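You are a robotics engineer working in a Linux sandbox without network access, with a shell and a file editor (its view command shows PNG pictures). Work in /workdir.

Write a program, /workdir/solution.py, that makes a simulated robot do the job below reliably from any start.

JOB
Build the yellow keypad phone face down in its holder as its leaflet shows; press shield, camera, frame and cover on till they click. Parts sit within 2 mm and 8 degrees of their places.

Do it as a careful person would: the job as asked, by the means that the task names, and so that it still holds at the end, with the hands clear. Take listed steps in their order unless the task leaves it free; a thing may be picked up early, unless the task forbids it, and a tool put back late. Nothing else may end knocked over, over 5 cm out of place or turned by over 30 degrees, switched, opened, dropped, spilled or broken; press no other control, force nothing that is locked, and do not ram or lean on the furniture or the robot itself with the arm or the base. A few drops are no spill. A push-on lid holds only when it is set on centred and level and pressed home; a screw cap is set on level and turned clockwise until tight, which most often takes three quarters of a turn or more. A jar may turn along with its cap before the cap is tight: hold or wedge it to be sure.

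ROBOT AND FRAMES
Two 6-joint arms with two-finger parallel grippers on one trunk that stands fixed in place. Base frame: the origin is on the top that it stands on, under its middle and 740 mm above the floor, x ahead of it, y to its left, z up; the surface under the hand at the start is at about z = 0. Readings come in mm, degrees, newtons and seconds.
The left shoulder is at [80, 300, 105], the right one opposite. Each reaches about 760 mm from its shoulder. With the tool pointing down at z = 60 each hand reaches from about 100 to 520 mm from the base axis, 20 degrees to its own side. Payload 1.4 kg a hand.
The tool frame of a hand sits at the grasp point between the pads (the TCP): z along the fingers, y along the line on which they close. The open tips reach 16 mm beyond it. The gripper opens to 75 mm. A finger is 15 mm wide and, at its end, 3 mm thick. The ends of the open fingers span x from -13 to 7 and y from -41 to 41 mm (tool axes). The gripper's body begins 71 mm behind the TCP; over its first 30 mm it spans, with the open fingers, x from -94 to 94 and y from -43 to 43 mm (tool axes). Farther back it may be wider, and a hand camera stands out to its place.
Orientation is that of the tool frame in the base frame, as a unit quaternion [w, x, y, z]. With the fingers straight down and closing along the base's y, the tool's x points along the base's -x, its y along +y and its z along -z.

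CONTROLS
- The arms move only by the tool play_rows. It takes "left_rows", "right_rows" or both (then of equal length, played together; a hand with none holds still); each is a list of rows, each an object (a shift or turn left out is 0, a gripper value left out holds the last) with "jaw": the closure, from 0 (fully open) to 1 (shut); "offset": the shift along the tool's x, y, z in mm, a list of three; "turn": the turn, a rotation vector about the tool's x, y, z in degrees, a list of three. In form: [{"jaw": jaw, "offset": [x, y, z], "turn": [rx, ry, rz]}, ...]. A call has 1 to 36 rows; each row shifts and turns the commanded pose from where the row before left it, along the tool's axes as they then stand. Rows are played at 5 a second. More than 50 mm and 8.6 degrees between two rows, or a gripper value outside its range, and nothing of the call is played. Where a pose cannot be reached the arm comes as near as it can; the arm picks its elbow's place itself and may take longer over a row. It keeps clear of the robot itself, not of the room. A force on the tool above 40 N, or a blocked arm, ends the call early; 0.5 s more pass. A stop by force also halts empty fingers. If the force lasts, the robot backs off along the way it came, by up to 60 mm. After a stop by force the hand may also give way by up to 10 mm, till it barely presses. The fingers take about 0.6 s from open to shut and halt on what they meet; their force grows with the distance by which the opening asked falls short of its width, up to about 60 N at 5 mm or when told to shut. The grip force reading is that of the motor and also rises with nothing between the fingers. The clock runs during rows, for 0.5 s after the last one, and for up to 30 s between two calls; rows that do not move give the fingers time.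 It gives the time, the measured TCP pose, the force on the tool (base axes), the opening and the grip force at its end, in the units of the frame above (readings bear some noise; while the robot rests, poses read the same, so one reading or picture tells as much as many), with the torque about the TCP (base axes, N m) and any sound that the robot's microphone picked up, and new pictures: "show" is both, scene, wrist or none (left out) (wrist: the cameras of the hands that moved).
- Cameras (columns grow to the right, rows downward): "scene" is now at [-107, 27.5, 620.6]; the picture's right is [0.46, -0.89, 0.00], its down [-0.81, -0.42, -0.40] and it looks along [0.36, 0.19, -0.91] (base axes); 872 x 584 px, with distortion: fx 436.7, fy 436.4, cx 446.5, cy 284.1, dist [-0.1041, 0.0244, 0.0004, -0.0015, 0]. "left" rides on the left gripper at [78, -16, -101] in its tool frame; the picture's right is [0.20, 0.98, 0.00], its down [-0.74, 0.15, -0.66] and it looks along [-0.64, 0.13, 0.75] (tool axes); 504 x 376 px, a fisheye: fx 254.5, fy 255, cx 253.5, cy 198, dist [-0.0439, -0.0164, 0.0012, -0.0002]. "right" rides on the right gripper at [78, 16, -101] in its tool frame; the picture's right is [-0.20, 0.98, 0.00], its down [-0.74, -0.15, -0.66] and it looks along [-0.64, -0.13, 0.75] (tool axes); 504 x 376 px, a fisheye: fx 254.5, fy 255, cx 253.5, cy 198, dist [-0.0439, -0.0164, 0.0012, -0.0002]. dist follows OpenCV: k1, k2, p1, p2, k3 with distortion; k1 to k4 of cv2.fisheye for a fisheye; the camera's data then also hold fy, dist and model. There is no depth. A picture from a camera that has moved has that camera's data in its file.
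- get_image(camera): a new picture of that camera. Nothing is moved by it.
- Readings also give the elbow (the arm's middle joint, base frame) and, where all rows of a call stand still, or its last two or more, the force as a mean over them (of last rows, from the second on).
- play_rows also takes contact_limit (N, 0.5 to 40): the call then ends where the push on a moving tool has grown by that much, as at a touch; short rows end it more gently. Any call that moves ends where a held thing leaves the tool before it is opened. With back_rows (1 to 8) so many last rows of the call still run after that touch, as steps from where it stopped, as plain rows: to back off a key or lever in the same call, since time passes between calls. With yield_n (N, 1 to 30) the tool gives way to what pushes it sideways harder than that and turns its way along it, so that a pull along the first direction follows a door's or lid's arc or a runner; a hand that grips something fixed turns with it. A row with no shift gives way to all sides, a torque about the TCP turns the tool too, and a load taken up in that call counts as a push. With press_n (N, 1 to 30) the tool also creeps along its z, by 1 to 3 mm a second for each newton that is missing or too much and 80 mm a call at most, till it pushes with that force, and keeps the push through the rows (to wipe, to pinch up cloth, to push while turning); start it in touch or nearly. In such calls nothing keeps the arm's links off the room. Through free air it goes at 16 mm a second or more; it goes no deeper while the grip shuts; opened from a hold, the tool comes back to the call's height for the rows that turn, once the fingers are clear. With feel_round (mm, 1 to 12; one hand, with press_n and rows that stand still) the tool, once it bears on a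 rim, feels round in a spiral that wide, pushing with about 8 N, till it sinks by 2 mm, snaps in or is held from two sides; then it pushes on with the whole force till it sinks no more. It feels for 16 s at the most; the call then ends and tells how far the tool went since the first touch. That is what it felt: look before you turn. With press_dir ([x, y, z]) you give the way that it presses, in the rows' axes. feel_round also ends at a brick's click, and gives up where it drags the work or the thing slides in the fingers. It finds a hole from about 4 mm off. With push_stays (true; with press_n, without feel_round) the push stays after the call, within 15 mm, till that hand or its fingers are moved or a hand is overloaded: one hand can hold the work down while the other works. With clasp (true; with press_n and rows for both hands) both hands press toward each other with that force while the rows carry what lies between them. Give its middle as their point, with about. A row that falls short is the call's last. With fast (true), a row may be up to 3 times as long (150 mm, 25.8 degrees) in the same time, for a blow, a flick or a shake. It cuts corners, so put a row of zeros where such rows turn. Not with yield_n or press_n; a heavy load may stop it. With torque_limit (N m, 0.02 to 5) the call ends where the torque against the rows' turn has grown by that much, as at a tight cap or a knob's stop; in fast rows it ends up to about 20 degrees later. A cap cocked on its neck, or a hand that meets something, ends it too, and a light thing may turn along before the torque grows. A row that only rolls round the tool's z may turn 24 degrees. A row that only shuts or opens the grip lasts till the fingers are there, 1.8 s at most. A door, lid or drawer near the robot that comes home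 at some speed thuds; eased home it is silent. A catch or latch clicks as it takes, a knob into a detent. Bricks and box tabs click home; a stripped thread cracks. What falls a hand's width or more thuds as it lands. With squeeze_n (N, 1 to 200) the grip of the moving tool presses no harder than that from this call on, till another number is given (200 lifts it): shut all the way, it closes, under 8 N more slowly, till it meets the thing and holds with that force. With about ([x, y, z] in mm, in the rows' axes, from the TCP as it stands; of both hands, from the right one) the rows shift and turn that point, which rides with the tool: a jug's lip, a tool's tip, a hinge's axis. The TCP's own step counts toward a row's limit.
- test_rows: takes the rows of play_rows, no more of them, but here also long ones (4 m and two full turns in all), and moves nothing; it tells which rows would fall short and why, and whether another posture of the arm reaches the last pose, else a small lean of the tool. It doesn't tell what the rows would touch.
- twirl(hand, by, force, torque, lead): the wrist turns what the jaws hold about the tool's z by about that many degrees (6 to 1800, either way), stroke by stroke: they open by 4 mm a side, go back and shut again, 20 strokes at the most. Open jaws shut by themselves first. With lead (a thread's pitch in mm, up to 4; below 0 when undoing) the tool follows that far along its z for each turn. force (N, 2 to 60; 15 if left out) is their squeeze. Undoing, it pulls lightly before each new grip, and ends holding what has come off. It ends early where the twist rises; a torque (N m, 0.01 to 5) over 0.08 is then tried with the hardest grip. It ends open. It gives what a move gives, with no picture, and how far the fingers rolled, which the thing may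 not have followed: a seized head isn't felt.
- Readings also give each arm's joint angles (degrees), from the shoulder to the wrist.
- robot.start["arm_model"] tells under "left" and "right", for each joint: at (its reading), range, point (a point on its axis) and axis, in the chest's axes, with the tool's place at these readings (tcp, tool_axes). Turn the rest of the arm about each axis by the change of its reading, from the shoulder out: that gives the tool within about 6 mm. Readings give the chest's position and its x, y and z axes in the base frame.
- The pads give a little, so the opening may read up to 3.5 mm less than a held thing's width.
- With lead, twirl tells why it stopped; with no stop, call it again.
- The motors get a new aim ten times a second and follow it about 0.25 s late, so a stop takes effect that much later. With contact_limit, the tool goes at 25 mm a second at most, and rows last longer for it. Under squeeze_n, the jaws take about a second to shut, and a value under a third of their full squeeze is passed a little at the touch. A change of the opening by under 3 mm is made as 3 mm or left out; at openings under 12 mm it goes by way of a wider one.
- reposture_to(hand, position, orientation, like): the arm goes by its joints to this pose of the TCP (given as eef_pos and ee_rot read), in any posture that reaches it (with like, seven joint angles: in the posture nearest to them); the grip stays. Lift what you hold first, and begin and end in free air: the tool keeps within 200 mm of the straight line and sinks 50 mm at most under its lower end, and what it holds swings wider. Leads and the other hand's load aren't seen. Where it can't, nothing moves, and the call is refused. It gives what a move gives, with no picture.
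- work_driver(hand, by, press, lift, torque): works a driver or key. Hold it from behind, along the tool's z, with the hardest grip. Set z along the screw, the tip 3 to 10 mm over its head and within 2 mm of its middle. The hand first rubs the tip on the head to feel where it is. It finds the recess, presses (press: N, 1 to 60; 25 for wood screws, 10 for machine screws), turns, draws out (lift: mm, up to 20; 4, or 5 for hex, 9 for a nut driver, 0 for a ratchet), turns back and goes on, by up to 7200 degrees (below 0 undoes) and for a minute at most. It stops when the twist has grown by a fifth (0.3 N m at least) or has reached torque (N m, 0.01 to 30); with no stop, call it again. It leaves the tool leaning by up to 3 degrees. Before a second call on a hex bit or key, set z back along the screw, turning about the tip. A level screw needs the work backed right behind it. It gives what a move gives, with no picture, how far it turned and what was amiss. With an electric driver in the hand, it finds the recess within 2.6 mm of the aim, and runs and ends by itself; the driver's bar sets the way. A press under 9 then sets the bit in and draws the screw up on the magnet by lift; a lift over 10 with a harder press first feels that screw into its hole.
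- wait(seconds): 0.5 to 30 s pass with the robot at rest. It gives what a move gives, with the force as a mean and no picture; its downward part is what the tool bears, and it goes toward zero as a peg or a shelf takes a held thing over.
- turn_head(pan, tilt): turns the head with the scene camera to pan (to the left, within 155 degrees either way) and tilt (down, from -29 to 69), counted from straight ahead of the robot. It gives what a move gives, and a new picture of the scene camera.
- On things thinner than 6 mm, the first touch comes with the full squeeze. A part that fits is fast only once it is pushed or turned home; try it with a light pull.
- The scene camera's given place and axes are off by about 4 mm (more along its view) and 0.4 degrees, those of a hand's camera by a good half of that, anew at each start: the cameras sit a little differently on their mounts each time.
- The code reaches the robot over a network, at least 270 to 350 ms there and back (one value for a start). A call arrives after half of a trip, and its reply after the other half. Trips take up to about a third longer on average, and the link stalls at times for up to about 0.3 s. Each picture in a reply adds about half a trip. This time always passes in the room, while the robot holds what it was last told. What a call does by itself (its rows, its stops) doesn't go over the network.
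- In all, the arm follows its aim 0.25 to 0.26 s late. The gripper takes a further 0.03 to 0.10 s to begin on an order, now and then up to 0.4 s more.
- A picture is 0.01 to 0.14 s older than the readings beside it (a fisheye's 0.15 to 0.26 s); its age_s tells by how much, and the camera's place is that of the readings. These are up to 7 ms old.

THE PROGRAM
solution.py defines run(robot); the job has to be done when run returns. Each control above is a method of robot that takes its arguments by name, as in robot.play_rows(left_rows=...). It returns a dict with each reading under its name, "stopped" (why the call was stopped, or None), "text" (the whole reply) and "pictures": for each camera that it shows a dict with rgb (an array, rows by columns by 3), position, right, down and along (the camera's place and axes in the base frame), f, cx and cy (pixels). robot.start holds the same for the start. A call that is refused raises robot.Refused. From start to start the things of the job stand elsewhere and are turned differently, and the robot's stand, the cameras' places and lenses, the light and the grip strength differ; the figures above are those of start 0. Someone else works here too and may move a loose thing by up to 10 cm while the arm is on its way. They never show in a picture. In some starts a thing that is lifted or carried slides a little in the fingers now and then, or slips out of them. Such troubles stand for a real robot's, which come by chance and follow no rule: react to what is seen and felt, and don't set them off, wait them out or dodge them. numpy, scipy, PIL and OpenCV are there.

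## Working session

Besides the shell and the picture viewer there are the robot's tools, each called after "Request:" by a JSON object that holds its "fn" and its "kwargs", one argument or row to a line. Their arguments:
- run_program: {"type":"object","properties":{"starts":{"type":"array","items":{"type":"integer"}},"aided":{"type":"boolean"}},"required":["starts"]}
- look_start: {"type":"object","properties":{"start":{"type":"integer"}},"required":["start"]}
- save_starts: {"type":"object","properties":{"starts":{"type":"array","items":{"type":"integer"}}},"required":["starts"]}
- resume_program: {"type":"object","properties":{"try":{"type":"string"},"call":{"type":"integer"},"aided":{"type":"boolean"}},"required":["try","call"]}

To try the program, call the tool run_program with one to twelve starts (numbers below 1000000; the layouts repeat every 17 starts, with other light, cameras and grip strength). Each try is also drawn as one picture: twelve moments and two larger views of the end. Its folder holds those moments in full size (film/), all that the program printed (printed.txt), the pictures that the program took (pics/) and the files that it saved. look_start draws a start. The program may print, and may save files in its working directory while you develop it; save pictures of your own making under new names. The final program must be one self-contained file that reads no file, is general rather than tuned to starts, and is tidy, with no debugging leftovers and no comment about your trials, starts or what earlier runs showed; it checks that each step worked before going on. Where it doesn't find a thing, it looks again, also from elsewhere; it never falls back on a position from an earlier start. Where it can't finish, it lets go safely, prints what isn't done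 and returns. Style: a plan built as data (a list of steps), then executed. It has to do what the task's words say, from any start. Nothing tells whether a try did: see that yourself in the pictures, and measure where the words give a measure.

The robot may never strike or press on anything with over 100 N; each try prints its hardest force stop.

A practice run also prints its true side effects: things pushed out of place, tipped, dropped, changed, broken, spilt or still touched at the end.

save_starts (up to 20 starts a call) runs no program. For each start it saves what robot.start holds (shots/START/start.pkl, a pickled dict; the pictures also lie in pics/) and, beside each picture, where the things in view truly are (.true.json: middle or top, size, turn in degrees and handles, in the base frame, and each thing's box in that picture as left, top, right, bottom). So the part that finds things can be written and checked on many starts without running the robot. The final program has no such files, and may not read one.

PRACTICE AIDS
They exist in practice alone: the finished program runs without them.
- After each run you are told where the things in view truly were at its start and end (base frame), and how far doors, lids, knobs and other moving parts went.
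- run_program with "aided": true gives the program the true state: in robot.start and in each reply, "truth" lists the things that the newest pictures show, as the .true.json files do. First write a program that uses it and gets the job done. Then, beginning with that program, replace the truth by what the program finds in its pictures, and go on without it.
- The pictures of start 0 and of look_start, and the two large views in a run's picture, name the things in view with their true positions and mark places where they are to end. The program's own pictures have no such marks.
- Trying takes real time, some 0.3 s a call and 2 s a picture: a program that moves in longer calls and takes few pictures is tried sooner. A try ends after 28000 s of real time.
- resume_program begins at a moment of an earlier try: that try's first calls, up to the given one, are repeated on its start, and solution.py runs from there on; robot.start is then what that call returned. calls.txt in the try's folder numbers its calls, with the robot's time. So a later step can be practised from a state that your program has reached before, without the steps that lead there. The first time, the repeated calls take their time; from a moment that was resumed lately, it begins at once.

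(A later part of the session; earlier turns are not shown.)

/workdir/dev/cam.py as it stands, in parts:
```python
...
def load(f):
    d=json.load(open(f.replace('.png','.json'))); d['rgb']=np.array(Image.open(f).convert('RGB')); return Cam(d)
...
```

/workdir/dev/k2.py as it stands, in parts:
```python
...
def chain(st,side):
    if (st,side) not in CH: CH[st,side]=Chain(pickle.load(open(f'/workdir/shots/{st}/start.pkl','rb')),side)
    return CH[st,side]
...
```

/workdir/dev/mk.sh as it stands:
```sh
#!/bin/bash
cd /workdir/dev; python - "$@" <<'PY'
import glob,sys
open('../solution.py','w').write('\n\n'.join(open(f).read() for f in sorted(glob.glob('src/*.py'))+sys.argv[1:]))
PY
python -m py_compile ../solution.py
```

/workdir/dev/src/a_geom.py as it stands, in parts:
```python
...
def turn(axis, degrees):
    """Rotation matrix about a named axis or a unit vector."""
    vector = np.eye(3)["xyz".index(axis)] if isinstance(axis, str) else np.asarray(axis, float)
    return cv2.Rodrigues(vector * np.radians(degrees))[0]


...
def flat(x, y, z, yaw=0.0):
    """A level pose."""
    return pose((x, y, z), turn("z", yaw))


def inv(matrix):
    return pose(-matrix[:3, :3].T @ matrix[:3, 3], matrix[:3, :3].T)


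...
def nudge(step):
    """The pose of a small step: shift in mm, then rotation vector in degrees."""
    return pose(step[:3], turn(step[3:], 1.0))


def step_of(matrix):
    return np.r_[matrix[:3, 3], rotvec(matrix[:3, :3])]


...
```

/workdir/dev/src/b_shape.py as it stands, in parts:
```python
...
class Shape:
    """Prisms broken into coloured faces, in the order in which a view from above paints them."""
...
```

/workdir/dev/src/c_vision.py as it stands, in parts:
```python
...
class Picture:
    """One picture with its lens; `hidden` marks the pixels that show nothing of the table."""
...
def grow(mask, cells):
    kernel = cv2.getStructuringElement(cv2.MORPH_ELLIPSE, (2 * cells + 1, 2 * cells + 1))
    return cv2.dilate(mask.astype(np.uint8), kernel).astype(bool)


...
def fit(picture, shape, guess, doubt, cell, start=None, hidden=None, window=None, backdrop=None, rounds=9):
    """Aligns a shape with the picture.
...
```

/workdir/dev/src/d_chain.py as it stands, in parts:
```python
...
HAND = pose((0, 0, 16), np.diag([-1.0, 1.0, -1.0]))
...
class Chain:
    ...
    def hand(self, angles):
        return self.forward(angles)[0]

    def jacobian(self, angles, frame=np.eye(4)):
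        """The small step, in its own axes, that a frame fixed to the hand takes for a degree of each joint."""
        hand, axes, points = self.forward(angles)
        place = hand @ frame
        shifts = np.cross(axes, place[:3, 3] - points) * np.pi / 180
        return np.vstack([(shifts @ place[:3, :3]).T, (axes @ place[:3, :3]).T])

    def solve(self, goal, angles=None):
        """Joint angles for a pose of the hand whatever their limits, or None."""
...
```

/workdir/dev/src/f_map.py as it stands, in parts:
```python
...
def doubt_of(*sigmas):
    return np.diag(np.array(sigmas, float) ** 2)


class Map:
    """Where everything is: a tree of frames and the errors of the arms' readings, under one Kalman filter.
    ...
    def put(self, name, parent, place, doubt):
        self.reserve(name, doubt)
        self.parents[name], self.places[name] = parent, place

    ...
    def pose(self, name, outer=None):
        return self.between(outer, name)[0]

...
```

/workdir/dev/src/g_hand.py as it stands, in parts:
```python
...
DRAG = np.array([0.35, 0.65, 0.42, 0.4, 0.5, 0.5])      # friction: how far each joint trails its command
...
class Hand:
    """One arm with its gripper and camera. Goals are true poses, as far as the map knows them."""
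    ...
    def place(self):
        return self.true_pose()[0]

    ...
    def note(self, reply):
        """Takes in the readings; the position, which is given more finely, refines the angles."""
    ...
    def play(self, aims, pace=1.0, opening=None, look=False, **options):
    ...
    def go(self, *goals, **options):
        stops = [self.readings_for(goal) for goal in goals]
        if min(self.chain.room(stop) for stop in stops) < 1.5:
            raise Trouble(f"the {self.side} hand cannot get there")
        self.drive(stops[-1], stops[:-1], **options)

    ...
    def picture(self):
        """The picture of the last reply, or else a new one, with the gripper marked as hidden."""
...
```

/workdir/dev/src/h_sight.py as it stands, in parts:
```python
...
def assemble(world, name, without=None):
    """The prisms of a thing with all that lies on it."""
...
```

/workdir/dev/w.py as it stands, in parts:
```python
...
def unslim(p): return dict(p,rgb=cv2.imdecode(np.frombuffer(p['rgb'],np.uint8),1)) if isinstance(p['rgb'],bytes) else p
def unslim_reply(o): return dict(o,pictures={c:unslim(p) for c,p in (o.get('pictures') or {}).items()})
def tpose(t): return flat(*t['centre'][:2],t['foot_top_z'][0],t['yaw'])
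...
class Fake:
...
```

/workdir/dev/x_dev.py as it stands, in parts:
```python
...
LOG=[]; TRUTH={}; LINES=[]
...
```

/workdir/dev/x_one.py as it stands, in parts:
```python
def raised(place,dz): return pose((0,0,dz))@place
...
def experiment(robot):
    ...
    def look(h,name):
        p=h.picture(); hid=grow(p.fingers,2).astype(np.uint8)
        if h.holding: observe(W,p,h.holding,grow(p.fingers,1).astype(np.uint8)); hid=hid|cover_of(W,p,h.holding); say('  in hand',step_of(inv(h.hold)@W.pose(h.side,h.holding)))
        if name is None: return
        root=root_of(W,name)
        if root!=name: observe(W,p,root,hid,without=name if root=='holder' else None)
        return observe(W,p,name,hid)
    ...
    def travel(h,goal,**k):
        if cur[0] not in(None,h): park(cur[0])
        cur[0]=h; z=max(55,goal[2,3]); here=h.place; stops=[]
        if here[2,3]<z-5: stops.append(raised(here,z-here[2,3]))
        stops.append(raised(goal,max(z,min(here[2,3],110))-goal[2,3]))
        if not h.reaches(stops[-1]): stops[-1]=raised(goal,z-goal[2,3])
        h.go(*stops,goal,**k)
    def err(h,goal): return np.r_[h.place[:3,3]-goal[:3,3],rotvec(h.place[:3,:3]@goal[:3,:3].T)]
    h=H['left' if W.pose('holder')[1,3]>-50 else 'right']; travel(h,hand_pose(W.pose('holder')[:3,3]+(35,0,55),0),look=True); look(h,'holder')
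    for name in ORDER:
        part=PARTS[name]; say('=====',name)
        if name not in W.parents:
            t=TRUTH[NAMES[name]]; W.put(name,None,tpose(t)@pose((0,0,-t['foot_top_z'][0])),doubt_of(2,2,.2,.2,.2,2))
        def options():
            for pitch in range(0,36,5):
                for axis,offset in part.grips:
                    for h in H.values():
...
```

```bash
cd /workdir/dev; grep -v "   see\|in hand" ../runs/010_start0/lines.txt | tail -n +9 | cut -c1-170
```

```text
[8] search small rack [(0.54, array([367.,   9.])), (0.2, array([259.,   3.]))]
[9] ===== shell
[9] left x 0 0
[12] lined 0.44
[13]   down [-0.21  0.5  -0.14  0.11 -0.4   0.05]
[14] grip 55.40 56 16.10 [-0.21  0.58 -0.13  0.06 -0.4   0.  ]
[15] width 55.40
[26] lined 0.51 [ 0.61 -0.81  6.32 -0.35 -0.34 -0.03]
[27]   down 1.50 [-1.37 -0.08  2.52  0.03  0.47  0.04] [-1.8, 1.3, 1.6] []
[28]   down 3 [-1.09  0.    2.45  0.02  0.54 -0.01] [-0.2, -0.1, 1.8] []
[29]   down 5 [-0.96 -0.1   2.54  0.08  0.88  0.03] [-0.3, -0.5, 4.6] []
[31] open 60.20 [-1.01  0.27  3.01  0.29  0.82  0.  ] []
[31] left at [-0.28 -1.02  3.03 -0.82  0.29  0.  ]
[33] RESULT shell [ 0.41 -0.56  1.74 -0.27 -0.18 -0.06] [345.0, 170.0, 27.0] [22.0, 31.0] 0
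[33] ===== earpiece
[33] left x 0 0
[37] lined 0.56
[38]   down [-0.54 -0.28  0.95  0.3   0.05 -0.06]
[39]   down [-1.32  0.35 -2.14  0.69  0.43 -0.05]
[40]   down [-1.12  0.34 -1.94  0.67  0.4  -0.03]
[41]   down [-0.01  0.29 -1.97  0.55  0.31  0.09]
[42] grip 16.00 16 3.50 [ 0.47  0.78 -1.76  0.55  0.31  0.2 ]
[43] width 15.10
[46] lined 0.09 [ 0.64 -0.24  3.88 -0.07 -0.17 -0.08]
[47]   down 1.50 [ 0.52 -0.17  3.6  -0.12 -0.07 -0.04] [0.8, 0.0, 0.3] []
[48]   down 3 [ 0.92 -0.17  3.5  -0.12 -0.08 -0.03] [1.0, 0.4, 2.0] []
[49]   down 5 [ 0.27 -0.25  3.16 -0.05  0.16 -0.06] [-3.9, 1.9, 0.9] []
[51] open 20.20 [ 0.9  -0.39  3.9   0.01 -0.03 -0.16] []
[51] left at [ 0.4   0.88  3.9   0.03  0.02 -0.16]
[53] RESULT earpiece [ 0.13  0.41  0.28  0.02 -0.13  0.42] [401.0, 170.0, 25.0] [24.0, 27.0] 0
[53] ===== display
[53] left x 0 0
[57] lined 0.12
[58]   down [-0.27 -0.22  0.17 -0.25  0.42  0.31]
[59] grip 42.00 42 1.20 [-0.27 -0.22  0.17 -0.23  0.42  0.42]
[60] width 41.20
[63] lined 0.19 [ 0.71 -0.22  4.25  0.14 -0.42  0.15]
[64]   down 1.50 [ 0.36  0.24 -0.18  0.37  0.23  0.11] [1.4, -1.3, 0.5] []
[65]   down 3 [-1.02  0.47 -0.59  0.48  0.58  0.08] [-2.0, 1.0, -0.4] []
[66]   down 5 [-0.95  0.92 -0.86  0.43  0.68  0.2 ] [-2.9, 1.1, -0.4] []
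[68] open 46.20 [ 0.05  0.81 -0.1   0.58  0.33  0.27] []
[68] left at [-0.83  0.04 -0.1  -0.32  0.57  0.27]
[70] RESULT display [ 0.32 -0.44 -0.37  0.45  0.34 -0.22] [366.0, 170.0, 25.0] [24.0, 27.0] 0
[70] ===== keypad
[70] left x 0 0
[73] lined 0.13
[74]   down [-0.33 -0.54  2.15 -0.06 -0.26  0.04]
[75]   down [-1.24  0.26 -1.1   0.36  0.26  0.06]
[76]   down [-0.71  0.38 -1.22  0.38  0.13  0.07]
[77]   down [-1.42  0.21 -0.9   0.46  0.21 -0.03]
[78] grip 44.50 45 15.60 [-0.29 -0.45  0.25  0.27  0.05  0.04]
[79] width 44.20
[83] lined 0.06 [ 0.98 -0.37  4.94 -0.15 -0.55 -0.05]
[84]   down 1.50 [-0.37  0.79 -0.86  0.24  0.58  0.13] [-0.1, -0.1, -0.2] []
[85]   down 3 [-0.29  1.03 -1.15  0.15  0.63  0.14] [-1.2, -0.6, 1.3] []
[86]   down 5 [ 0.01  1.13 -1.25  0.16  0.62  0.17] [-0.8, -0.1, 0.9] []
[88] open 47.00 [-0.03  0.35 -0.72  0.08  0.7   0.12] []
[88] left at [-0.35 -0.06 -0.66 -0.7   0.08  0.12]
[90] RESULT keypad [ 0.05  0.54 -1.81 -0.31  0.19  0.1 ] [313.0, 170.0, 25.0] [22.0, 27.0] 0
[90] ===== board
[90] left x 0 0
[99] lined 0.31
[100]   down [ 0.35  0.77  0.62  0.65 -0.03 -0.22]
[101]   down [ 0.12  0.09  0.15  0.61  0.05 -0.24]
[102] grip 47.60 48 5.00 [ 0.2  -0.09  0.06  0.62  0.09 -0.32]
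[103] width 47.00
[106] lined 0.12 [ 0.63 -0.52  5.1  -0.01 -0.21  0.15]
[107]   down 1.50 [-0.26  0.21  0.31  0.24  0.63  0.27] [0.0, -0.2, 0.2] []
[108]   down 3 [-0.06  0.21 -0.09  0.25  0.63  0.28] [0.2, 0.0, 2.4] []
[109]   down 5 [-0.59  0.14 -0.34  0.34  0.8   0.21] [-1.8, 1.0, 1.2] []
[111] open 52.10 [-0.41  1.11  0.35  0.76  0.72  0.11] []
[111] left at [-1.1  -0.41  0.37 -0.72  0.76  0.12]
[113] RESULT board [-0.03  0.29  0.14 -0.25  0.23  0.2 ] [345.0, 170.0, 29.0] [28.0, 31.0] 0
```

View /workdir/runs/010_start0/film.png

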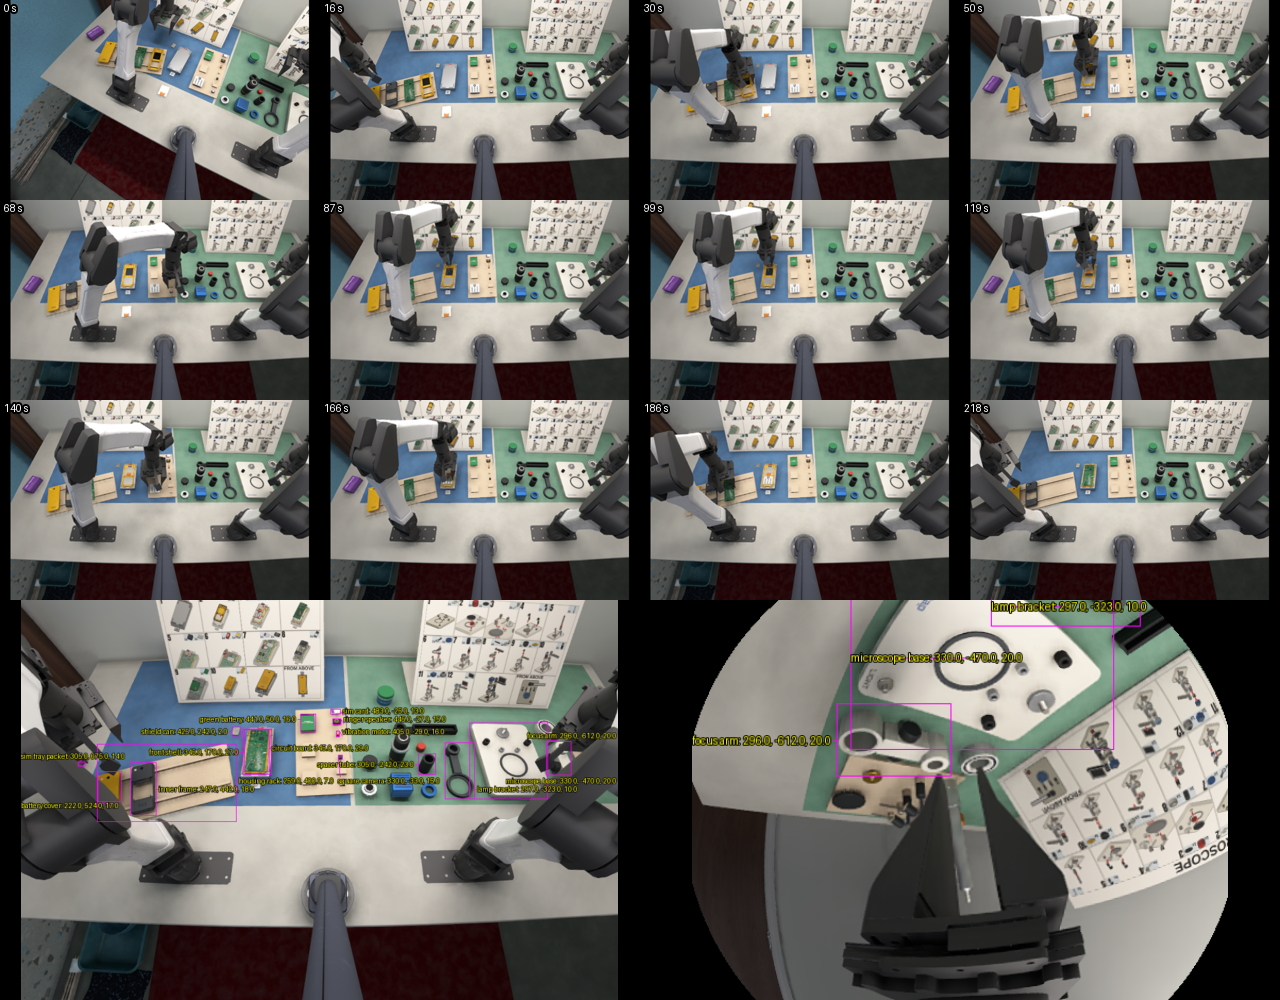

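```bash
cd /workdir/dev
cat > l2.py <<'EOF'
from w import *
import sys
L,O=pickle.load(open(f'/workdir/runs/{sys.argv[1]}/log.pkl','rb')); side=sys.argv[2]; st=unslim_reply(L[0][2]); W=Map(); h=Hand(Fake(st),W,side); ch=h.chain
cmd=ch.hand(h.aim); q=h.aim.copy(); prev=h.angles
for i,(n,k,o) in enumerate(L):
    if n!='play_rows' or side+'_rows' not in k: continue
    A=[]
    for r in k[side+'_rows']:
        cmd=cmd@inv(HAND)@nudge(np.r_[r['offset'],r['turn']])@HAND; q=ch.solve(cmd,q); A.append(q)
    h.note(o)
    if int(sys.argv[3])<=i<=int(sys.argv[4]): print(i,len(A),'edge-before',A[-2]-prev,'moved',h.angles-prev,'rest-now',A[-1]-h.angles)
    prev=h.angles
EOF
python l2.py 010_start0 left 18 28; python l2.py 010_start0 left 35 42;  python l2.py 010_start0 left 71 77; python l2.py 010_start0 left 92 101
```

```text
18 3 edge-before [ 0.15  0.09  0.09 -0.7  -0.63  0.08] moved [ 0.04 -0.07  0.04 -0.11 -0.22  0.1 ] rest-now [ 0.11  0.16  0.05 -0.2   0.06 -0.02]
19 3 edge-before [ 0.15  0.09  0.09 -0.23  0.61  0.08] moved [ 0.03  0.03 -0.02  0.06  0.19  0.01] rest-now [ 0.12  0.06  0.11 -0.29 -0.01  0.08]
20 3 edge-before [ 0.15  0.09  0.09 -0.23  0.49  0.08] moved [-0.05  0.   -0.02 -0.02  0.12 -0.  ] rest-now [ 0.2   0.09  0.11 -0.22 -0.07  0.09]
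21 3 edge-before [ 0.15  0.09  0.09 -0.23 -0.59  0.09] moved [-0.06  0.01  0.01 -0.1  -0.17 -0.11] rest-now [ 0.21  0.08  0.08 -0.13 -0.    0.19]
22 3 edge-before [ 0.15  0.09  0.09  0.25 -0.52  0.09] moved [-0.04 -0.02  0.02  0.03 -0.33  0.01] rest-now [ 0.19  0.11  0.06 -0.17  0.23  0.08]
23 3 edge-before [ 0.15  0.09  0.09 -0.21  0.57  0.09] moved [ 0.01  0.02 -0.02 -0.03  0.2   0.  ] rest-now [ 0.14  0.07  0.11 -0.18  0.03  0.08]
24 3 edge-before [0.15 0.09 0.09 0.28 0.04 0.09] moved [ 0.09 -0.03  0.04 -0.04  0.01  0.09] rest-now [ 0.06  0.12  0.05 -0.08  0.04 -0.01]
25 3 edge-before [0.15 0.09 0.09 0.37 0.53 0.08] moved [-0.   -0.    0.01  0.11  0.   -0.1 ] rest-now [ 0.15  0.09  0.07 -0.18  0.2   0.19]
26 4 edge-before [ 0.15  2.35  0.09 -0.18  0.09  0.09] moved [0.03 0.67 0.15 0.08 0.03 0.09] rest-now [ 0.12  1.   -0.06 -0.25  0.06 -0.01]
27 3 edge-before [ 0.15  1.89  0.09 -0.18  0.09  0.09] moved [-0.04  0.11 -0.12  0.07 -0.03 -0.09] rest-now [ 0.19  1.1   0.21 -0.25  0.12  0.18]
28 4 edge-before [ 0.15  2.28  0.09 -0.18  0.09  0.09] moved [-0.04  0.36 -0.43  0.42 -0.08 -0.01] rest-now [ 0.19  1.25  0.53 -0.6   0.17  0.09]
35 4 edge-before [-0.44  1.24  2.19 -3.26  0.56 -0.64] moved [-0.07  0.47  1.52 -2.52  0.09 -0.2 ] rest-now [ 0.01 -0.14  0.24 -0.33  0.09 -0.05]
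36 3 edge-before [ 0.1   0.12 -0.04  0.5   0.68 -0.  ] moved [ 0.04  0.01  0.    0.36  0.22 -0.01] rest-now [ 0.06  0.1  -0.05 -0.26  0.09  0.01]
37 3 edge-before [ 0.1   1.58 -0.04 -0.19  0.09 -0.  ] moved [ 0.04  0.5   0.02 -0.08 -0.02 -0.  ] rest-now [ 0.06  0.28 -0.06 -0.12  0.1  -0.  ]
38 3 edge-before [ 0.1   1.16 -0.04 -0.19  0.09 -0.  ] moved [ 0.    0.5   0.    0.04 -0.09  0.01] rest-now [ 0.1  -0.18 -0.04 -0.23  0.18 -0.01]
39 3 edge-before [ 0.1  -1.02 -0.04 -0.19  0.09 -0.  ] moved [-0.02 -0.02 -0.01  0.    0.01 -0.  ] rest-now [ 0.12 -0.25 -0.03 -0.19  0.08 -0.  ]
40 3 edge-before [ 0.1  -1.18 -0.04 -0.19  0.09 -0.  ] moved [-0.13 -0.02  0.03 -0.16  0.01 -0.01] rest-now [ 0.23 -0.31 -0.07 -0.04  0.08  0.  ]
41 3 edge-before [ 0.1  -0.12 -0.04 -0.19  0.09 -0.  ] moved [-0.1  -0.06  0.04  0.02  0.    0.01] rest-now [ 0.2  -0.06 -0.08 -0.21  0.09 -0.02]
42 4 edge-before [ 0.07 -2.11 -4.54  5.35  0.09 -0.04] moved [ 0.1  -1.16 -3.91  4.93  0.09 -0.1 ] rest-now [-0.04 -0.02 -0.21  0.04  0.    0.07]
71 4 edge-before [ 0.67  0.89  2.42 -3.64 -0.41  0.73] moved [ 0.17  0.04  2.16 -3.3  -0.09  0.2 ] rest-now [ 0.06  0.1  -0.15  0.06  0.07  0.08]
72 4 edge-before [ 0.04  0.95  2.67 -3.56  0.51  0.66] moved [-0.    0.22  2.18 -2.93  0.15  0.21] rest-now [ 0.05 -0.15  0.07 -0.23 -0.03 -0.04]
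73 3 edge-before [ 0.06  1.8  -0.05 -0.08  0.04 -0.02] moved [ 0.08  0.54  0.2  -0.13  0.01  0.1 ] rest-now [-0.03  0.35 -0.25  0.05  0.03 -0.12]
74 3 edge-before [ 0.06  1.3  -0.05 -0.08  0.04 -0.02] moved [-0.03  0.59  0.03  0.04 -0.09 -0.01] rest-now [ 0.08 -0.12 -0.09 -0.12  0.13 -0.01]
75 3 edge-before [ 0.06 -0.96 -0.05 -0.08  0.04 -0.02] moved [-0.02 -0.01  0.02 -0.08  0.11 -0.  ] rest-now [ 0.08 -0.18 -0.07 -0.   -0.07 -0.01]
76 3 edge-before [ 0.06 -1.1  -0.05 -0.08  0.04 -0.02] moved [ 0.11  0.02 -0.1   0.19 -0.    0.  ] rest-now [-0.05 -0.29  0.04 -0.27  0.04 -0.02]
77 3 edge-before [ 0.06 -0.12 -0.05 -0.09  0.04 -0.02] moved [-0.07 -0.06 -0.21  0.03 -0.02 -0.  ] rest-now [ 0.13 -0.06  0.16 -0.11  0.06 -0.02]
92 4 edge-before [ 0.63  0.49  2.9  -4.22 -0.67  0.62] moved [ 0.11  0.25  2.18 -3.56 -0.41  0.1 ] rest-now [ 0.03 -0.32  0.31 -0.26  0.06  0.11]
93 3 edge-before [ 0.06 -0.31  0.21 -0.2   0.51  0.05] moved [ 0.14  0.04 -0.    0.05  0.27  0.11] rest-now [-0.08 -0.35  0.21 -0.25 -0.04 -0.06]
94 3 edge-before [ 0.06 -0.31  0.21 -0.2   0.43  0.04] moved [ 0.16 -0.    0.01  0.01  0.13  0.09] rest-now [-0.09 -0.3   0.2  -0.21  0.01 -0.04]
95 3 edge-before [ 0.06 -0.31  0.21 -0.2   0.54  0.04] moved [-0.01  0.01 -0.01 -0.02  0.01 -0.  ] rest-now [ 0.07 -0.31  0.22 -0.18  0.24  0.05]
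96 3 edge-before [ 0.06 -0.31  0.21 -0.19  0.68  0.05] moved [-0.08  0.03  0.03 -0.1   0.49 -0.1 ] rest-now [ 0.15 -0.33  0.18 -0.1  -0.19  0.14]
97 3 edge-before [ 0.06 -0.31  0.21 -0.19 -0.68  0.05] moved [-0.01  0.01  0.01 -0.01 -0.19 -0.  ] rest-now [ 0.07 -0.32  0.2  -0.19 -0.18  0.05]
98 3 edge-before [ 0.06 -0.31  0.21 -0.19 -0.6   0.05] moved [ 0.03  0.   -0.   -0.01 -0.04 -0.01] rest-now [ 0.03 -0.31  0.21 -0.19 -0.2   0.06]
99 3 edge-before [ 0.06  1.54  0.21 -0.2  -0.11  0.05] moved [-0.01  0.99  0.07 -0.12  0.03  0.02] rest-now [ 0.07 -0.02  0.14 -0.07 -0.14  0.03]
100 3 edge-before [ 0.06  0.61  0.21 -0.2  -0.11  0.05] moved [ 0.13  0.04  0.09 -0.05 -0.02  0.11] rest-now [-0.07 -0.02  0.12 -0.15 -0.09 -0.06]
101 3 edge-before [ 0.06 -0.12  0.21 -0.2  -0.11  0.05] moved [ 0.07  0.06 -0.03  0.01  0.02 -0.01] rest-now [-0.01 -0.18  0.24 -0.21 -0.13  0.05]
```

```bash
cd /workdir/dev; python - <<'EOF'
s=open('x_one.py').read()
a=s.index("    h=H['left' if W.pose('holder')")
s=s[:a]+'''    h=H['left' if W.pose('holder')[1,3]>0 else 'right']; g=W.pose('keypad')@flat(25,15,16,90); travel(h,raised(g,20),look=True,opening=60); look(h,'small rack'); h.go(g,look=True); look(h,'small rack')
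    rng=np.random.default_rng(1); base=h.angles-h.sag; R=[]
    def trial(kind,aims,pic=True):
        h.play(aims,look=pic); R.append((kind,len(LOG)-1,np.array(aims),h.angles.copy(),pic))
    for i in range(5): trial('still',[base]*2)
    for sel in(np.array([0,1,0,0,0,0.]),np.array([0,0,1,1,1,0.])):
        for kind in('step2','step6','ramp','fast','dither','dither2'):
            for i in range(10):
                c=base+sel*rng.uniform(-.3,.3,6); e=c+sel*DRAG; b=c-sel*(DRAG+1.5)
                if kind=='step2': A=[b,b,e,e,c]
                if kind=='step6': A=[b,b]+[e]*6+[c]
                if kind=='ramp': A=[b,b]+list(np.linspace(b,e,9))+[e,c]
                if kind=='fast': b=c-sel*(DRAG+3); A=[b,b,e,e,e,c]
                if kind=='dither': A=[c+sel*DRAG*a*(-1)**k for k,a in enumerate(np.linspace(4,1,12))]+[c]
                if kind=='dither2': A=[c+sel*DRAG*a*(-1)**k for k,a in enumerate(np.linspace(2.6,.9,9)) for _ in(0,1)]+[c]
                trial(kind+str(int(sel.sum())),A,pic=i<3)
    pickle.dump((R,W.state,W.cov,W.places,W.parents,h.side),open('trials.pkl','wb'))
'''
open('x_two.py','w').write(s)
EOF
./mk.sh x_dev.py x_two.py
```

```text
(no output)
```

Request:
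{"fn": "run_program", "kwargs": {
  "starts": [0,3],
  "aided": true
}}

```text
start 0: the program ran to its end; ended at 406 s after 134 calls; force stops 0; side effects: none; picture: runs/011_start0/film.png
truly, at the start (base frame, mm): front shell middle [295.0, 276.0, 18.0], turned -74.0 degrees; rubber keypad middle [273.0, 41.0, 16.0], turned -87.0 degrees; display module middle [162.0, 165.0, 2.0], turned -85.0 degrees; blue earpiece middle [255.0, -37.0, 15.0], turned -87.0 degrees; circuit board middle [271.0, 359.0, 15.0], turned -74.0 degrees; torch lamp middle [457.0, -27.0, 8.0], turned 88.0 degrees; vibration motor middle [405.0, -29.0, 16.0], turned -87.0 degrees; ringer speaker middle [445.0, -27.0, 15.0], turned -87.0 degrees; sim card middle [483.0, -25.0, 13.0], turned -87.0 degrees; green battery middle [441.0, 50.0, 16.0], turned -87.0 degrees; shield can middle [425.0, 242.0, 2.0], turned -6.0 degrees; square camera middle [330.0, -33.0, 15.0], turned -87.0 degrees; inner frame middle [247.0, 442.0, 18.0], turned -74.0 degrees; battery cover middle [222.0, 524.0, 17.0], turned -74.0 degrees; screen bracket middle [425.0, -264.0, 9.0], turned -90.0 degrees; dimmer knob middle [365.0, -242.0, 9.0], turned -90.0 degrees
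truly, at the end (base frame, mm): front shell middle [295.0, 276.0, 18.0], turned -74.0 degrees; rubber keypad middle [273.0, 41.0, 16.0], turned -87.0 degrees; display module middle [162.0, 165.0, 2.0], turned -85.0 degrees; blue earpiece middle [255.0, -37.0, 15.0], turned -87.0 degrees; circuit board middle [271.0, 359.0, 15.0], turned -74.0 degrees; sim card middle [483.0, -25.0, 13.0], turned -87.0 degrees; green battery middle [441.0, 50.0, 16.0], turned -87.0 degrees; shield can middle [425.0, 242.0, 2.0], turned -6.0 degrees; inner frame middle [247.0, 442.0, 18.0], turned -74.0 degrees; battery cover middle [222.0, 524.0, 17.0], turned -74.0 degrees; small parts rack middle [365.0, 11.0, 7.0], turned -87.0 degrees; clamp nut middle [315.0, -105.0, 12.0], turned -90.0 degrees; adapter ring middle [240.0, -98.0, 12.0], turned -90.0 degrees; microscope base middle [330.0, -470.0, 20.0], turned -90.0 degrees; microscope camera middle [245.0, -170.0, 21.0], turned -90.0 degrees; zoom lens middle [330.0, -172.0, 48.0], turned -90.0 degrees

start 3: the program ran to its end; ended at 413 s after 134 calls; force stops 0; side effects: none; picture: runs/011_start3/film.png
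truly, at the start (base frame, mm): front shell middle [370.0, -18.0, 18.0], turned -88.0 degrees; rubber keypad middle [277.0, -243.0, 16.0], turned -91.0 degrees; display module middle [182.0, -55.0, 2.0], turned -36.0 degrees; blue earpiece middle [254.0, -319.0, 15.0], turned -91.0 degrees; circuit board middle [367.0, 68.0, 15.0], turned -88.0 degrees; torch lamp middle [205.0, -221.0, 2.0], turned -97.0 degrees; vibration motor middle [404.0, -321.0, 16.0], turned -91.0 degrees; ringer speaker middle [444.0, -322.0, 15.0], turned -91.0 degrees; sim card middle [482.0, -322.0, 13.0], turned -91.0 degrees; green battery middle [445.0, -245.0, 16.0], turned -91.0 degrees; shield can middle [211.0, -121.0, 2.0], turned -55.0 degrees; square camera middle [329.0, -320.0, 15.0], turned -91.0 degrees; inner frame middle [365.0, 154.0, 18.0], turned -88.0 degrees; battery cover middle [362.0, 240.0, 17.0], turned -88.0 degrees; small parts rack middle [367.0, -279.0, 7.0], turned -91.0 degrees; sim tray packet middle [305.0, 375.0, 14.0], turned -15.0 degrees
truly, at the end (base frame, mm): front shell middle [370.0, -18.0, 18.0], turned -88.0 degrees; rubber keypad middle [277.0, -243.0, 16.0], turned -91.0 degrees; display module middle [182.0, -55.0, 2.0], turned -36.0 degrees; blue earpiece middle [254.0, -319.0, 15.0], turned -91.0 degrees; circuit board middle [367.0, 68.0, 15.0], turned -88.0 degrees; torch lamp middle [205.0, -221.0, 2.0], turned -97.0 degrees; vibration motor middle [404.0, -321.0, 16.0], turned -91.0 degrees; ringer speaker middle [444.0, -321.0, 15.0], turned -91.0 degrees; green battery middle [445.0, -244.0, 16.0], turned -91.0 degrees; shield can middle [211.0, -121.0, 2.0], turned -55.0 degrees; inner frame middle [365.0, 154.0, 18.0],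 turned -88.0 degrees; battery cover middle [362.0, 240.0, 17.0], turned -88.0 degrees; small parts rack middle [367.0, -279.0, 7.0], turned -91.0 degrees; adapter ring middle [240.0, -398.0, 12.0], turned -90.0 degrees; clamp nut middle [315.0, -405.0, 12.0], turned -90.0 degrees; sim tray packet middle [305.0, 375.0, 14.0], turned -15.0 degrees
```

```bash
cd /workdir/dev; cat > l3.py <<'EOF'
from w import *
import sys
for run in('011_start0','011_start3'):
    L,O=pickle.load(open(f'/workdir/runs/{run}/log.pkl','rb')); R,state,cov,places,parents,side=pickle.load(open(f'/workdir/runs/{run}/trials.pkl','rb'))
    st=unslim_reply(L[0][2]); W=Map(); H={s:Hand(Fake(st),W,s) for s in('left','right')}; h=H[side]
    for n in places:
        if n not in W.slots: W.put(n,parents[n],places[n],np.eye(6))
    W.state[:]=state; W.places=places; S=Shape(assemble(W,'small rack')); print(run,h.chain.jacobian(R[0][3])[:3])
    rows=[]; E=[]
    for kind,i,aims,ang,pic in R:
        if not pic: continue
        h.reply=unslim_reply(L[i][2]); h.angles=ang; h.width=60; p=h.picture(); g=W.pose('small rack',h.camera)
        f=fit(p,S,g,doubt_of(3,3,3,1,1,1),0.55,hidden=grow(p.fingers,2).astype(np.uint8),window=((-68,-135),(68,40)))
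        vis=W.pose('small rack')@inv(f.place)@W.pose(side,h.camera); e=step_of(inv(h.place)@vis); E.append(e)
        cam=step_of(inv(h.chain.hand(ang))@p.read@inv(inv(h.chain.home)@Picture(st['pictures'][side],0).read))
        rows.append((kind,np.r_[vis[:3,3]],h.place[:3,3],e,cam))
    for r in rows[:8]: print(r[0],r[1],r[2],r[3],r[4])
    print('vision - reading sd',np.std(E,0),' campose-vs-angles sd',np.std([r[4] for r in rows],0))
    for kind in dict.fromkeys(r[0] for r in R):
        e=np.array([r[3]-r[2][-1] for r in R if r[0]==kind]); print('%-9s'%kind,'mean',e.mean(0),'sd',e.std(0))
EOF
OMP_NUM_THREADS=1 python l3.py
```

```text
011_start0 [[-5.21 -1.13 -3.78 -2.98  2.38 -0.  ]
 [-3.88  1.26  4.24  3.34  2.12 -0.77]
 [ 0.04 -6.04 -3.72  0.51 -0.57 -0.  ]]
still [290.38  14.66  26.76] [290.22  14.4   26.85] [ 0.18  0.25 -0.09 -0.2  -0.02 -0.01] [-0.21  0.04  0.06 -0.04  0.01 -0.04]
still [290.38  14.67  26.78] [289.93  14.1   26.95] [ 0.49  0.54 -0.17 -0.19 -0.02  0.04] [-0.02  0.26  0.01 -0.03 -0.03 -0.02]
still [290.38  14.65  26.79] [289.93  14.1   26.95] [ 0.49  0.52 -0.15 -0.16 -0.03  0.04] [-0.01  0.26  0.02 -0.03 -0.04 -0.02]
still [290.4   14.64  26.8 ] [289.93  14.1   26.95] [ 0.5   0.52 -0.15 -0.17 -0.01  0.03] [-0.01  0.25  0.02 -0.04 -0.04 -0.02]
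still [290.4   14.66  26.78] [289.93  14.1   26.95] [ 0.51  0.53 -0.16 -0.15 -0.02  0.04] [-0.01  0.25  0.02 -0.04 -0.04 -0.02]
step21 [290.84  14.09  30.17] [290.45  13.54  30.12] [ 0.42  0.53  0.05 -0.09 -0.04  0.03] [ 0.27  0.1  -0.19 -0.04  0.   -0.02]
step21 [290.81  14.05  31.75] [290.87  13.83  31.79] [-0.05  0.22 -0.04 -0.28 -0.19 -0.1 ] [-0.19 -0.06  0.07 -0.03 -0.05 -0.07]
step21 [290.21  14.44  28.8 ] [289.99  13.87  28.75] [ 0.26  0.55  0.05 -0.11 -0.03  0.02] [-0.3  -0.05 -0.19 -0.03  0.02 -0.06]
vision - reading sd [0.46 0.35 0.25 0.1  0.06 0.08]  campose-vs-angles sd [0.15 0.14 0.12 0.02 0.03 0.04]
still     mean [ 0.08  0.23 -0.19  0.17  0.08  0.06] sd [0.02 0.   0.   0.   0.01 0.  ]
step21    mean [ 0.05 -0.41  0.05  0.06  0.01  0.05] sd [0.06 0.15 0.09 0.11 0.04 0.  ]
step61    mean [ 0.06 -0.16  0.14  0.01  0.03  0.06] sd [0.06 0.13 0.18 0.15 0.04 0.01]
ramp1     mean [-0.05 -0.04  0.03 -0.    0.12 -0.02] sd [0.07 0.17 0.04 0.14 0.05 0.06]
fast1     mean [-0.19 -0.09 -0.18  0.12  0.18 -0.12] sd [0.05 0.25 0.17 0.12 0.03 0.05]
dither1   mean [-0.17  0.28  0.   -0.09  0.27 -0.14] sd [0.05 0.1  0.22 0.19 0.03 0.03]
dither21  mean [-0.09  0.24  0.09 -0.27  0.25 -0.13] sd [0.06 0.11 0.1  0.12 0.03 0.03]
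step23    mean [-0.08  0.1   0.25 -0.52  0.16 -0.17] sd [0.08 0.02 0.27 0.15 0.12 0.04]
step63    mean [-0.08  0.17 -0.14 -0.13  0.31 -0.19] sd [0.08 0.03 0.22 0.19 0.11 0.07]
ramp3     mean [ 0.05  0.2   0.3  -0.27  0.28 -0.14] sd [0.1  0.02 0.21 0.11 0.14 0.1 ]
fast3     mean [ 0.33  0.14  0.48 -0.4   0.44  0.18] sd [0.06 0.03 0.26 0.19 0.09 0.06]
dither3   mean [ 0.26  0.07  0.56 -0.56  0.2   0.17] sd [0.06 0.03 0.15 0.15 0.14 0.05]
dither23  mean [ 0.26  0.08  0.38 -0.57  0.15  0.14] sd [0.05 0.04 0.18 0.12 0.08 0.03]
011_start3 [[-0.54 -1.34 -5.91 -4.44  0.36  0.  ]
 [ 3.95 -0.15 -0.67 -0.51 -3.16  0.77]
 [-0.   -3.65 -3.39  0.76 -0.09  0.  ]]
still [ 285.76 -273.15   28.39] [ 285.17 -273.29   28.3 ] [ 0.59  0.15  0.09 -0.21  0.   -0.06] [ 0.23  0.28 -0.11  0.    0.    0.02]
still [ 285.74 -273.15   28.39] [ 285.17 -273.29   28.3 ] [ 0.57  0.15  0.09 -0.2  -0.04 -0.06] [ 0.24  0.28 -0.1   0.   -0.    0.02]
still [ 285.71 -273.13   28.48] [ 285.17 -273.29   28.3 ] [ 0.54  0.18  0.18 -0.15  0.04 -0.05] [ 0.24  0.28 -0.1   0.   -0.    0.02]
still [ 285.7  -273.11   28.5 ] [ 285.17 -273.29   28.3 ] [ 0.53  0.19  0.2  -0.18  0.05 -0.05] [ 0.24  0.28 -0.1   0.   -0.    0.02]
still [ 285.73 -273.14   28.38] [ 285.17 -273.29   28.3 ] [ 0.56  0.16  0.08 -0.21 -0.03 -0.05] [ 0.24  0.28 -0.1   0.   -0.    0.02]
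step21 [ 285.35 -273.01   27.08] [ 284.45 -273.49   27.2 ] [ 0.9   0.5  -0.11 -0.15 -0.13  0.02] [ 0.01  0.35 -0.05  0.03 -0.   -0.  ]
step21 [ 285.65 -272.79   27.6 ] [ 285.02 -273.07   27.6 ] [ 0.63  0.29 -0.   -0.18  0.02  0.01] [ 0.12  0.34 -0.08  0.04  0.04  0.06]
step21 [ 285.5  -272.59   26.93] [ 285.08 -272.75   27.  ] [ 0.42  0.16 -0.07 -0.18 -0.05  0.04] [-0.35  0.25 -0.01  0.01  0.05  0.08]
vision - reading sd [0.17 0.29 0.11 0.06 0.05 0.08]  campose-vs-angles sd [0.16 0.13 0.11 0.02 0.02 0.04]
still     mean [-0.02  0.08  0.01  0.18  0.22  0.08] sd [0. 0. 0. 0. 0. 0.]
step21    mean [-0.02  0.05  0.01  0.09  0.06  0.  ] sd [0.05 0.15 0.01 0.07 0.05 0.04]
step61    mean [-0.04  0.19 -0.02  0.01 -0.01 -0.07] sd [0.07 0.15 0.02 0.07 0.04 0.04]
ramp1     mean [ 0.32  0.25 -0.01 -0.15  0.    0.16] sd [0.24 0.19 0.02 0.06 0.05 0.21]
fast1     mean [ 0.82  0.29  0.13 -0.32  0.06  0.82] sd [0.08 0.11 0.06 0.05 0.04 0.08]
dither1   mean [ 0.94  0.21  0.24 -0.34  0.13  1.01] sd [0.06 0.1  0.04 0.04 0.04 0.07]
dither21  mean [ 0.86 -0.01  0.46 -0.47  0.04  0.89] sd [0.03 0.11 0.12 0.05 0.03 0.03]
step23    mean [ 0.96 -0.09  0.54 -0.5   0.13  0.88] sd [0.07 0.03 0.19 0.09 0.13 0.06]
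step63    mean [ 0.98 -0.07  0.49 -0.39  0.09  0.88] sd [0.05 0.02 0.18 0.13 0.08 0.03]
ramp3     mean [ 1.19 -0.08  0.87 -0.75  0.16  1.18] sd [0.13 0.03 0.18 0.16 0.1  0.17]
fast3     mean [ 1.54 -0.13  1.17 -1.02  0.31  1.35] sd [0.11 0.02 0.11 0.08 0.12 0.06]
dither3   mean [ 1.49 -0.26  1.4  -1.03  0.14  1.42] sd [0.06 0.08 0.23 0.08 0.08 0.05]
dither23  mean [ 1.52 -0.42  1.51 -0.84  0.26  1.48] sd [0.09 0.04 0.08 0.08 0.09 0.09]
```

```bash
cd /workdir/dev; cat > l4.py <<'EOF'
from w import *
for run in('011_start0','011_start3'):
  L,O=pickle.load(open(f'/workdir/runs/{run}/log.pkl','rb')); R,state,cov,places,parents,side=pickle.load(open(f'/workdir/runs/{run}/trials.pkl','rb'))
  st=unslim_reply(L[0][2]); W=Map(); h=Hand(Fake(st),W,side); ch=h.chain
  for name,f in dict(exact=lambda o,t:nudge(np.r_[o,t]),r1=lambda o,t:nudge(np.r_[np.round(o,1),np.round(t,1)]),r12=lambda o,t:nudge(np.r_[np.round(o,1),np.round(t,2)]),r21=lambda o,t:nudge(np.r_[np.round(o,2),np.round(t,1)]),
      turnfirst=lambda o,t:nudge(np.r_[0,0,0,t])@pose(o),euler=lambda o,t:pose(o,turn('x',t[0])@turn('y',t[1])@turn('z',t[2]))).items():
    cmd=ch.hand(h.aim); q=h.aim.copy(); E=[]
    for i,(n,k,o) in enumerate(L):
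        if n!='play_rows' or side+'_rows' not in k: continue
        for r in k[side+'_rows']: cmd=cmd@inv(HAND)@f(r['offset'],r['turn'])@HAND
        h.note(o)
        if i>=R[0][1]: E.append(step_of(inv(cmd)@ch.hand(h.angles)))
    E=np.array(E); print(run,name,E[:10].mean(0),E[-10:].mean(0)-E[:10].mean(0))
print(L[40][1]); print(L[40][2]['text'][:300])
EOF
OMP_NUM_THREADS=1 python l4.py
```

```text
011_start0 exact [-0.11 -0.32  1.04 -0.04 -0.09 -0.01] [-0.7  -0.65 -3.31  0.04 -0.08 -0.1 ]
011_start0 r1 [-0.6  -0.81  1.15 -0.24 -0.19 -0.13] [-1.27 -1.04 -0.36 -4.65  0.12  2.82]
011_start0 r12 [-0.15 -0.37  0.85 -0.03 -0.07 -0.01] [-0.94  0.77 -0.63  0.16  0.12 -0.  ]
011_start0 r21 [-0.62 -0.77  1.34 -0.24 -0.19 -0.13] [-1.5  -2.55 -3.09 -4.65  0.12  2.82]
011_start0 turnfirst [41.84 15.21 -0.11 -0.04 -0.09 -0.01] [ 207.22 -348.09 -451.08    0.04   -0.08   -0.1 ]
011_start0 euler [ 3.18  1.94 -4.82  1.12  0.96  0.68] [  0.18  -1.33  -3.33   0.15  -0.19 -19.71]
011_start3 exact [-0.79 -0.59 -0.29 -0.18  0.24 -0.07] [-4.68  6.26 -3.97 -0.13 -0.03  0.11]
011_start3 r1 [-1.45 -0.28  0.17 -0.29  0.22 -0.01] [-3.65 -0.57  0.76 -2.95  9.87 -1.59]
011_start3 r12 [-1.23 -0.45 -0.03 -0.16  0.24 -0.08] [-0.23  0.15 -0.42  0.08  0.04  0.  ]
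011_start3 r21 [-0.98 -0.39 -0.05 -0.29  0.22 -0.01] [-8.06  5.61 -2.86 -2.95  9.87 -1.59]
011_start3 turnfirst [ 38.8  -18.25   1.87  -0.18   0.24  -0.07] [ 244.55   87.33 -447.55   -0.13   -0.03    0.11]
011_start3 euler [-1.55 -3.96 -2.52 -1.88  1.67 -1.13] [-4.35  2.82 -4.07 -0.31 -0.39 23.96]
{'right_rows': [{'offset': [-2.3708065474249884, 0.2993697763736656, -8.76791996091719], 'turn': [-0.2662037154194265, -2.365119267163334, -0.008773770174150191]}, {'offset': [2.489812620949697e-15, -4.1949312914832394e-15, 3.552713678800501e-15], 'turn': [0.0, 0.0, 0.0]}, {'offset': [2.489812620949697e-15, -4.1949312914832394e-15, 3.552713678800501e-15], 'turn': [0.0, 0.0, 0.0]}, {'offset': [0.3790918228894155, -0.047419325706698955, 1.2807161463481478], 'turn': [0.03914646303296267, 0.34780150913626123, 0.0012902226749193012]}, {'offset': [0.37909182288941656, -0.047419325706585407, 1.2807161463481265], 'turn': [0.03914646303296177, 0.3478015091362571, 0.0012902226749195614]}, {'offset': [0.37909182288924637, -0.04741932570669936, 1.2807161463481087], 'turn': [0.039146463032960925, 0.3478015091362526, 0.0012902226749204786]}, {'offset': [0.37909182288936044, -0.0474193257066993, 1.2807161463481513], 'turn': [0.039146463032961654, 0.34780150913625346, 0.0012902226749196592]}, {'offset': [0.3790918228893586, -0.04741932570669906, 1.2807161463481123], 'turn': [0.03914646303296261, 0.347801509136264, 0.0012902226749201438]}, {'offset': [0.3790918228895877, -0.047419325706642444, 1.2807161463481975], 'turn': [0.0391464630329615, 0.34780150913625474, 0.0012902226749205617]}, {'offset': [0.37909182288947146, -0.04741932570658536, 1.2807161463481211], 'turn': [0.03914646303296226, 0.3478015091362617, 0.0012902226749189384]}, {'offset': [0.37909182288935994, -0.04741932570664238, 1.2807161463481194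], 'turn': [0.03914646303296181, 0.34780150913625674, 0.0012902226749192652]}, {'offset': [3.594717550013046e-15, -4.2048750378341216e-15, 0.0], 'turn': [0.0, 0.0, 0.0]}, {'offset': [-0.6833699768326469, 0.0857619523243346, -2.3845642839383796], 'turn': [-0.07270057420407242, -0.6459170883959106, -0.0023961278248506115]}]}
time: 99.5
left_eef_pos: [255.0, 455.2, 167.3]
left_ee_rot: [0.203, -0.335, 0.917, 0.08]
left_contact_force: [-0.2, 0.0, 0.4]
left_wrist_torque: [0.0, -0.03, 0.02]
left_width: 17.9
left_grasp_force: 0.0
left_joint angles: [-37.8, -17.9, 0.0, 110.9, 61.8, 91.7, 2.0]
left_elbow: [11.9, 263.0, 356.1]
r
```

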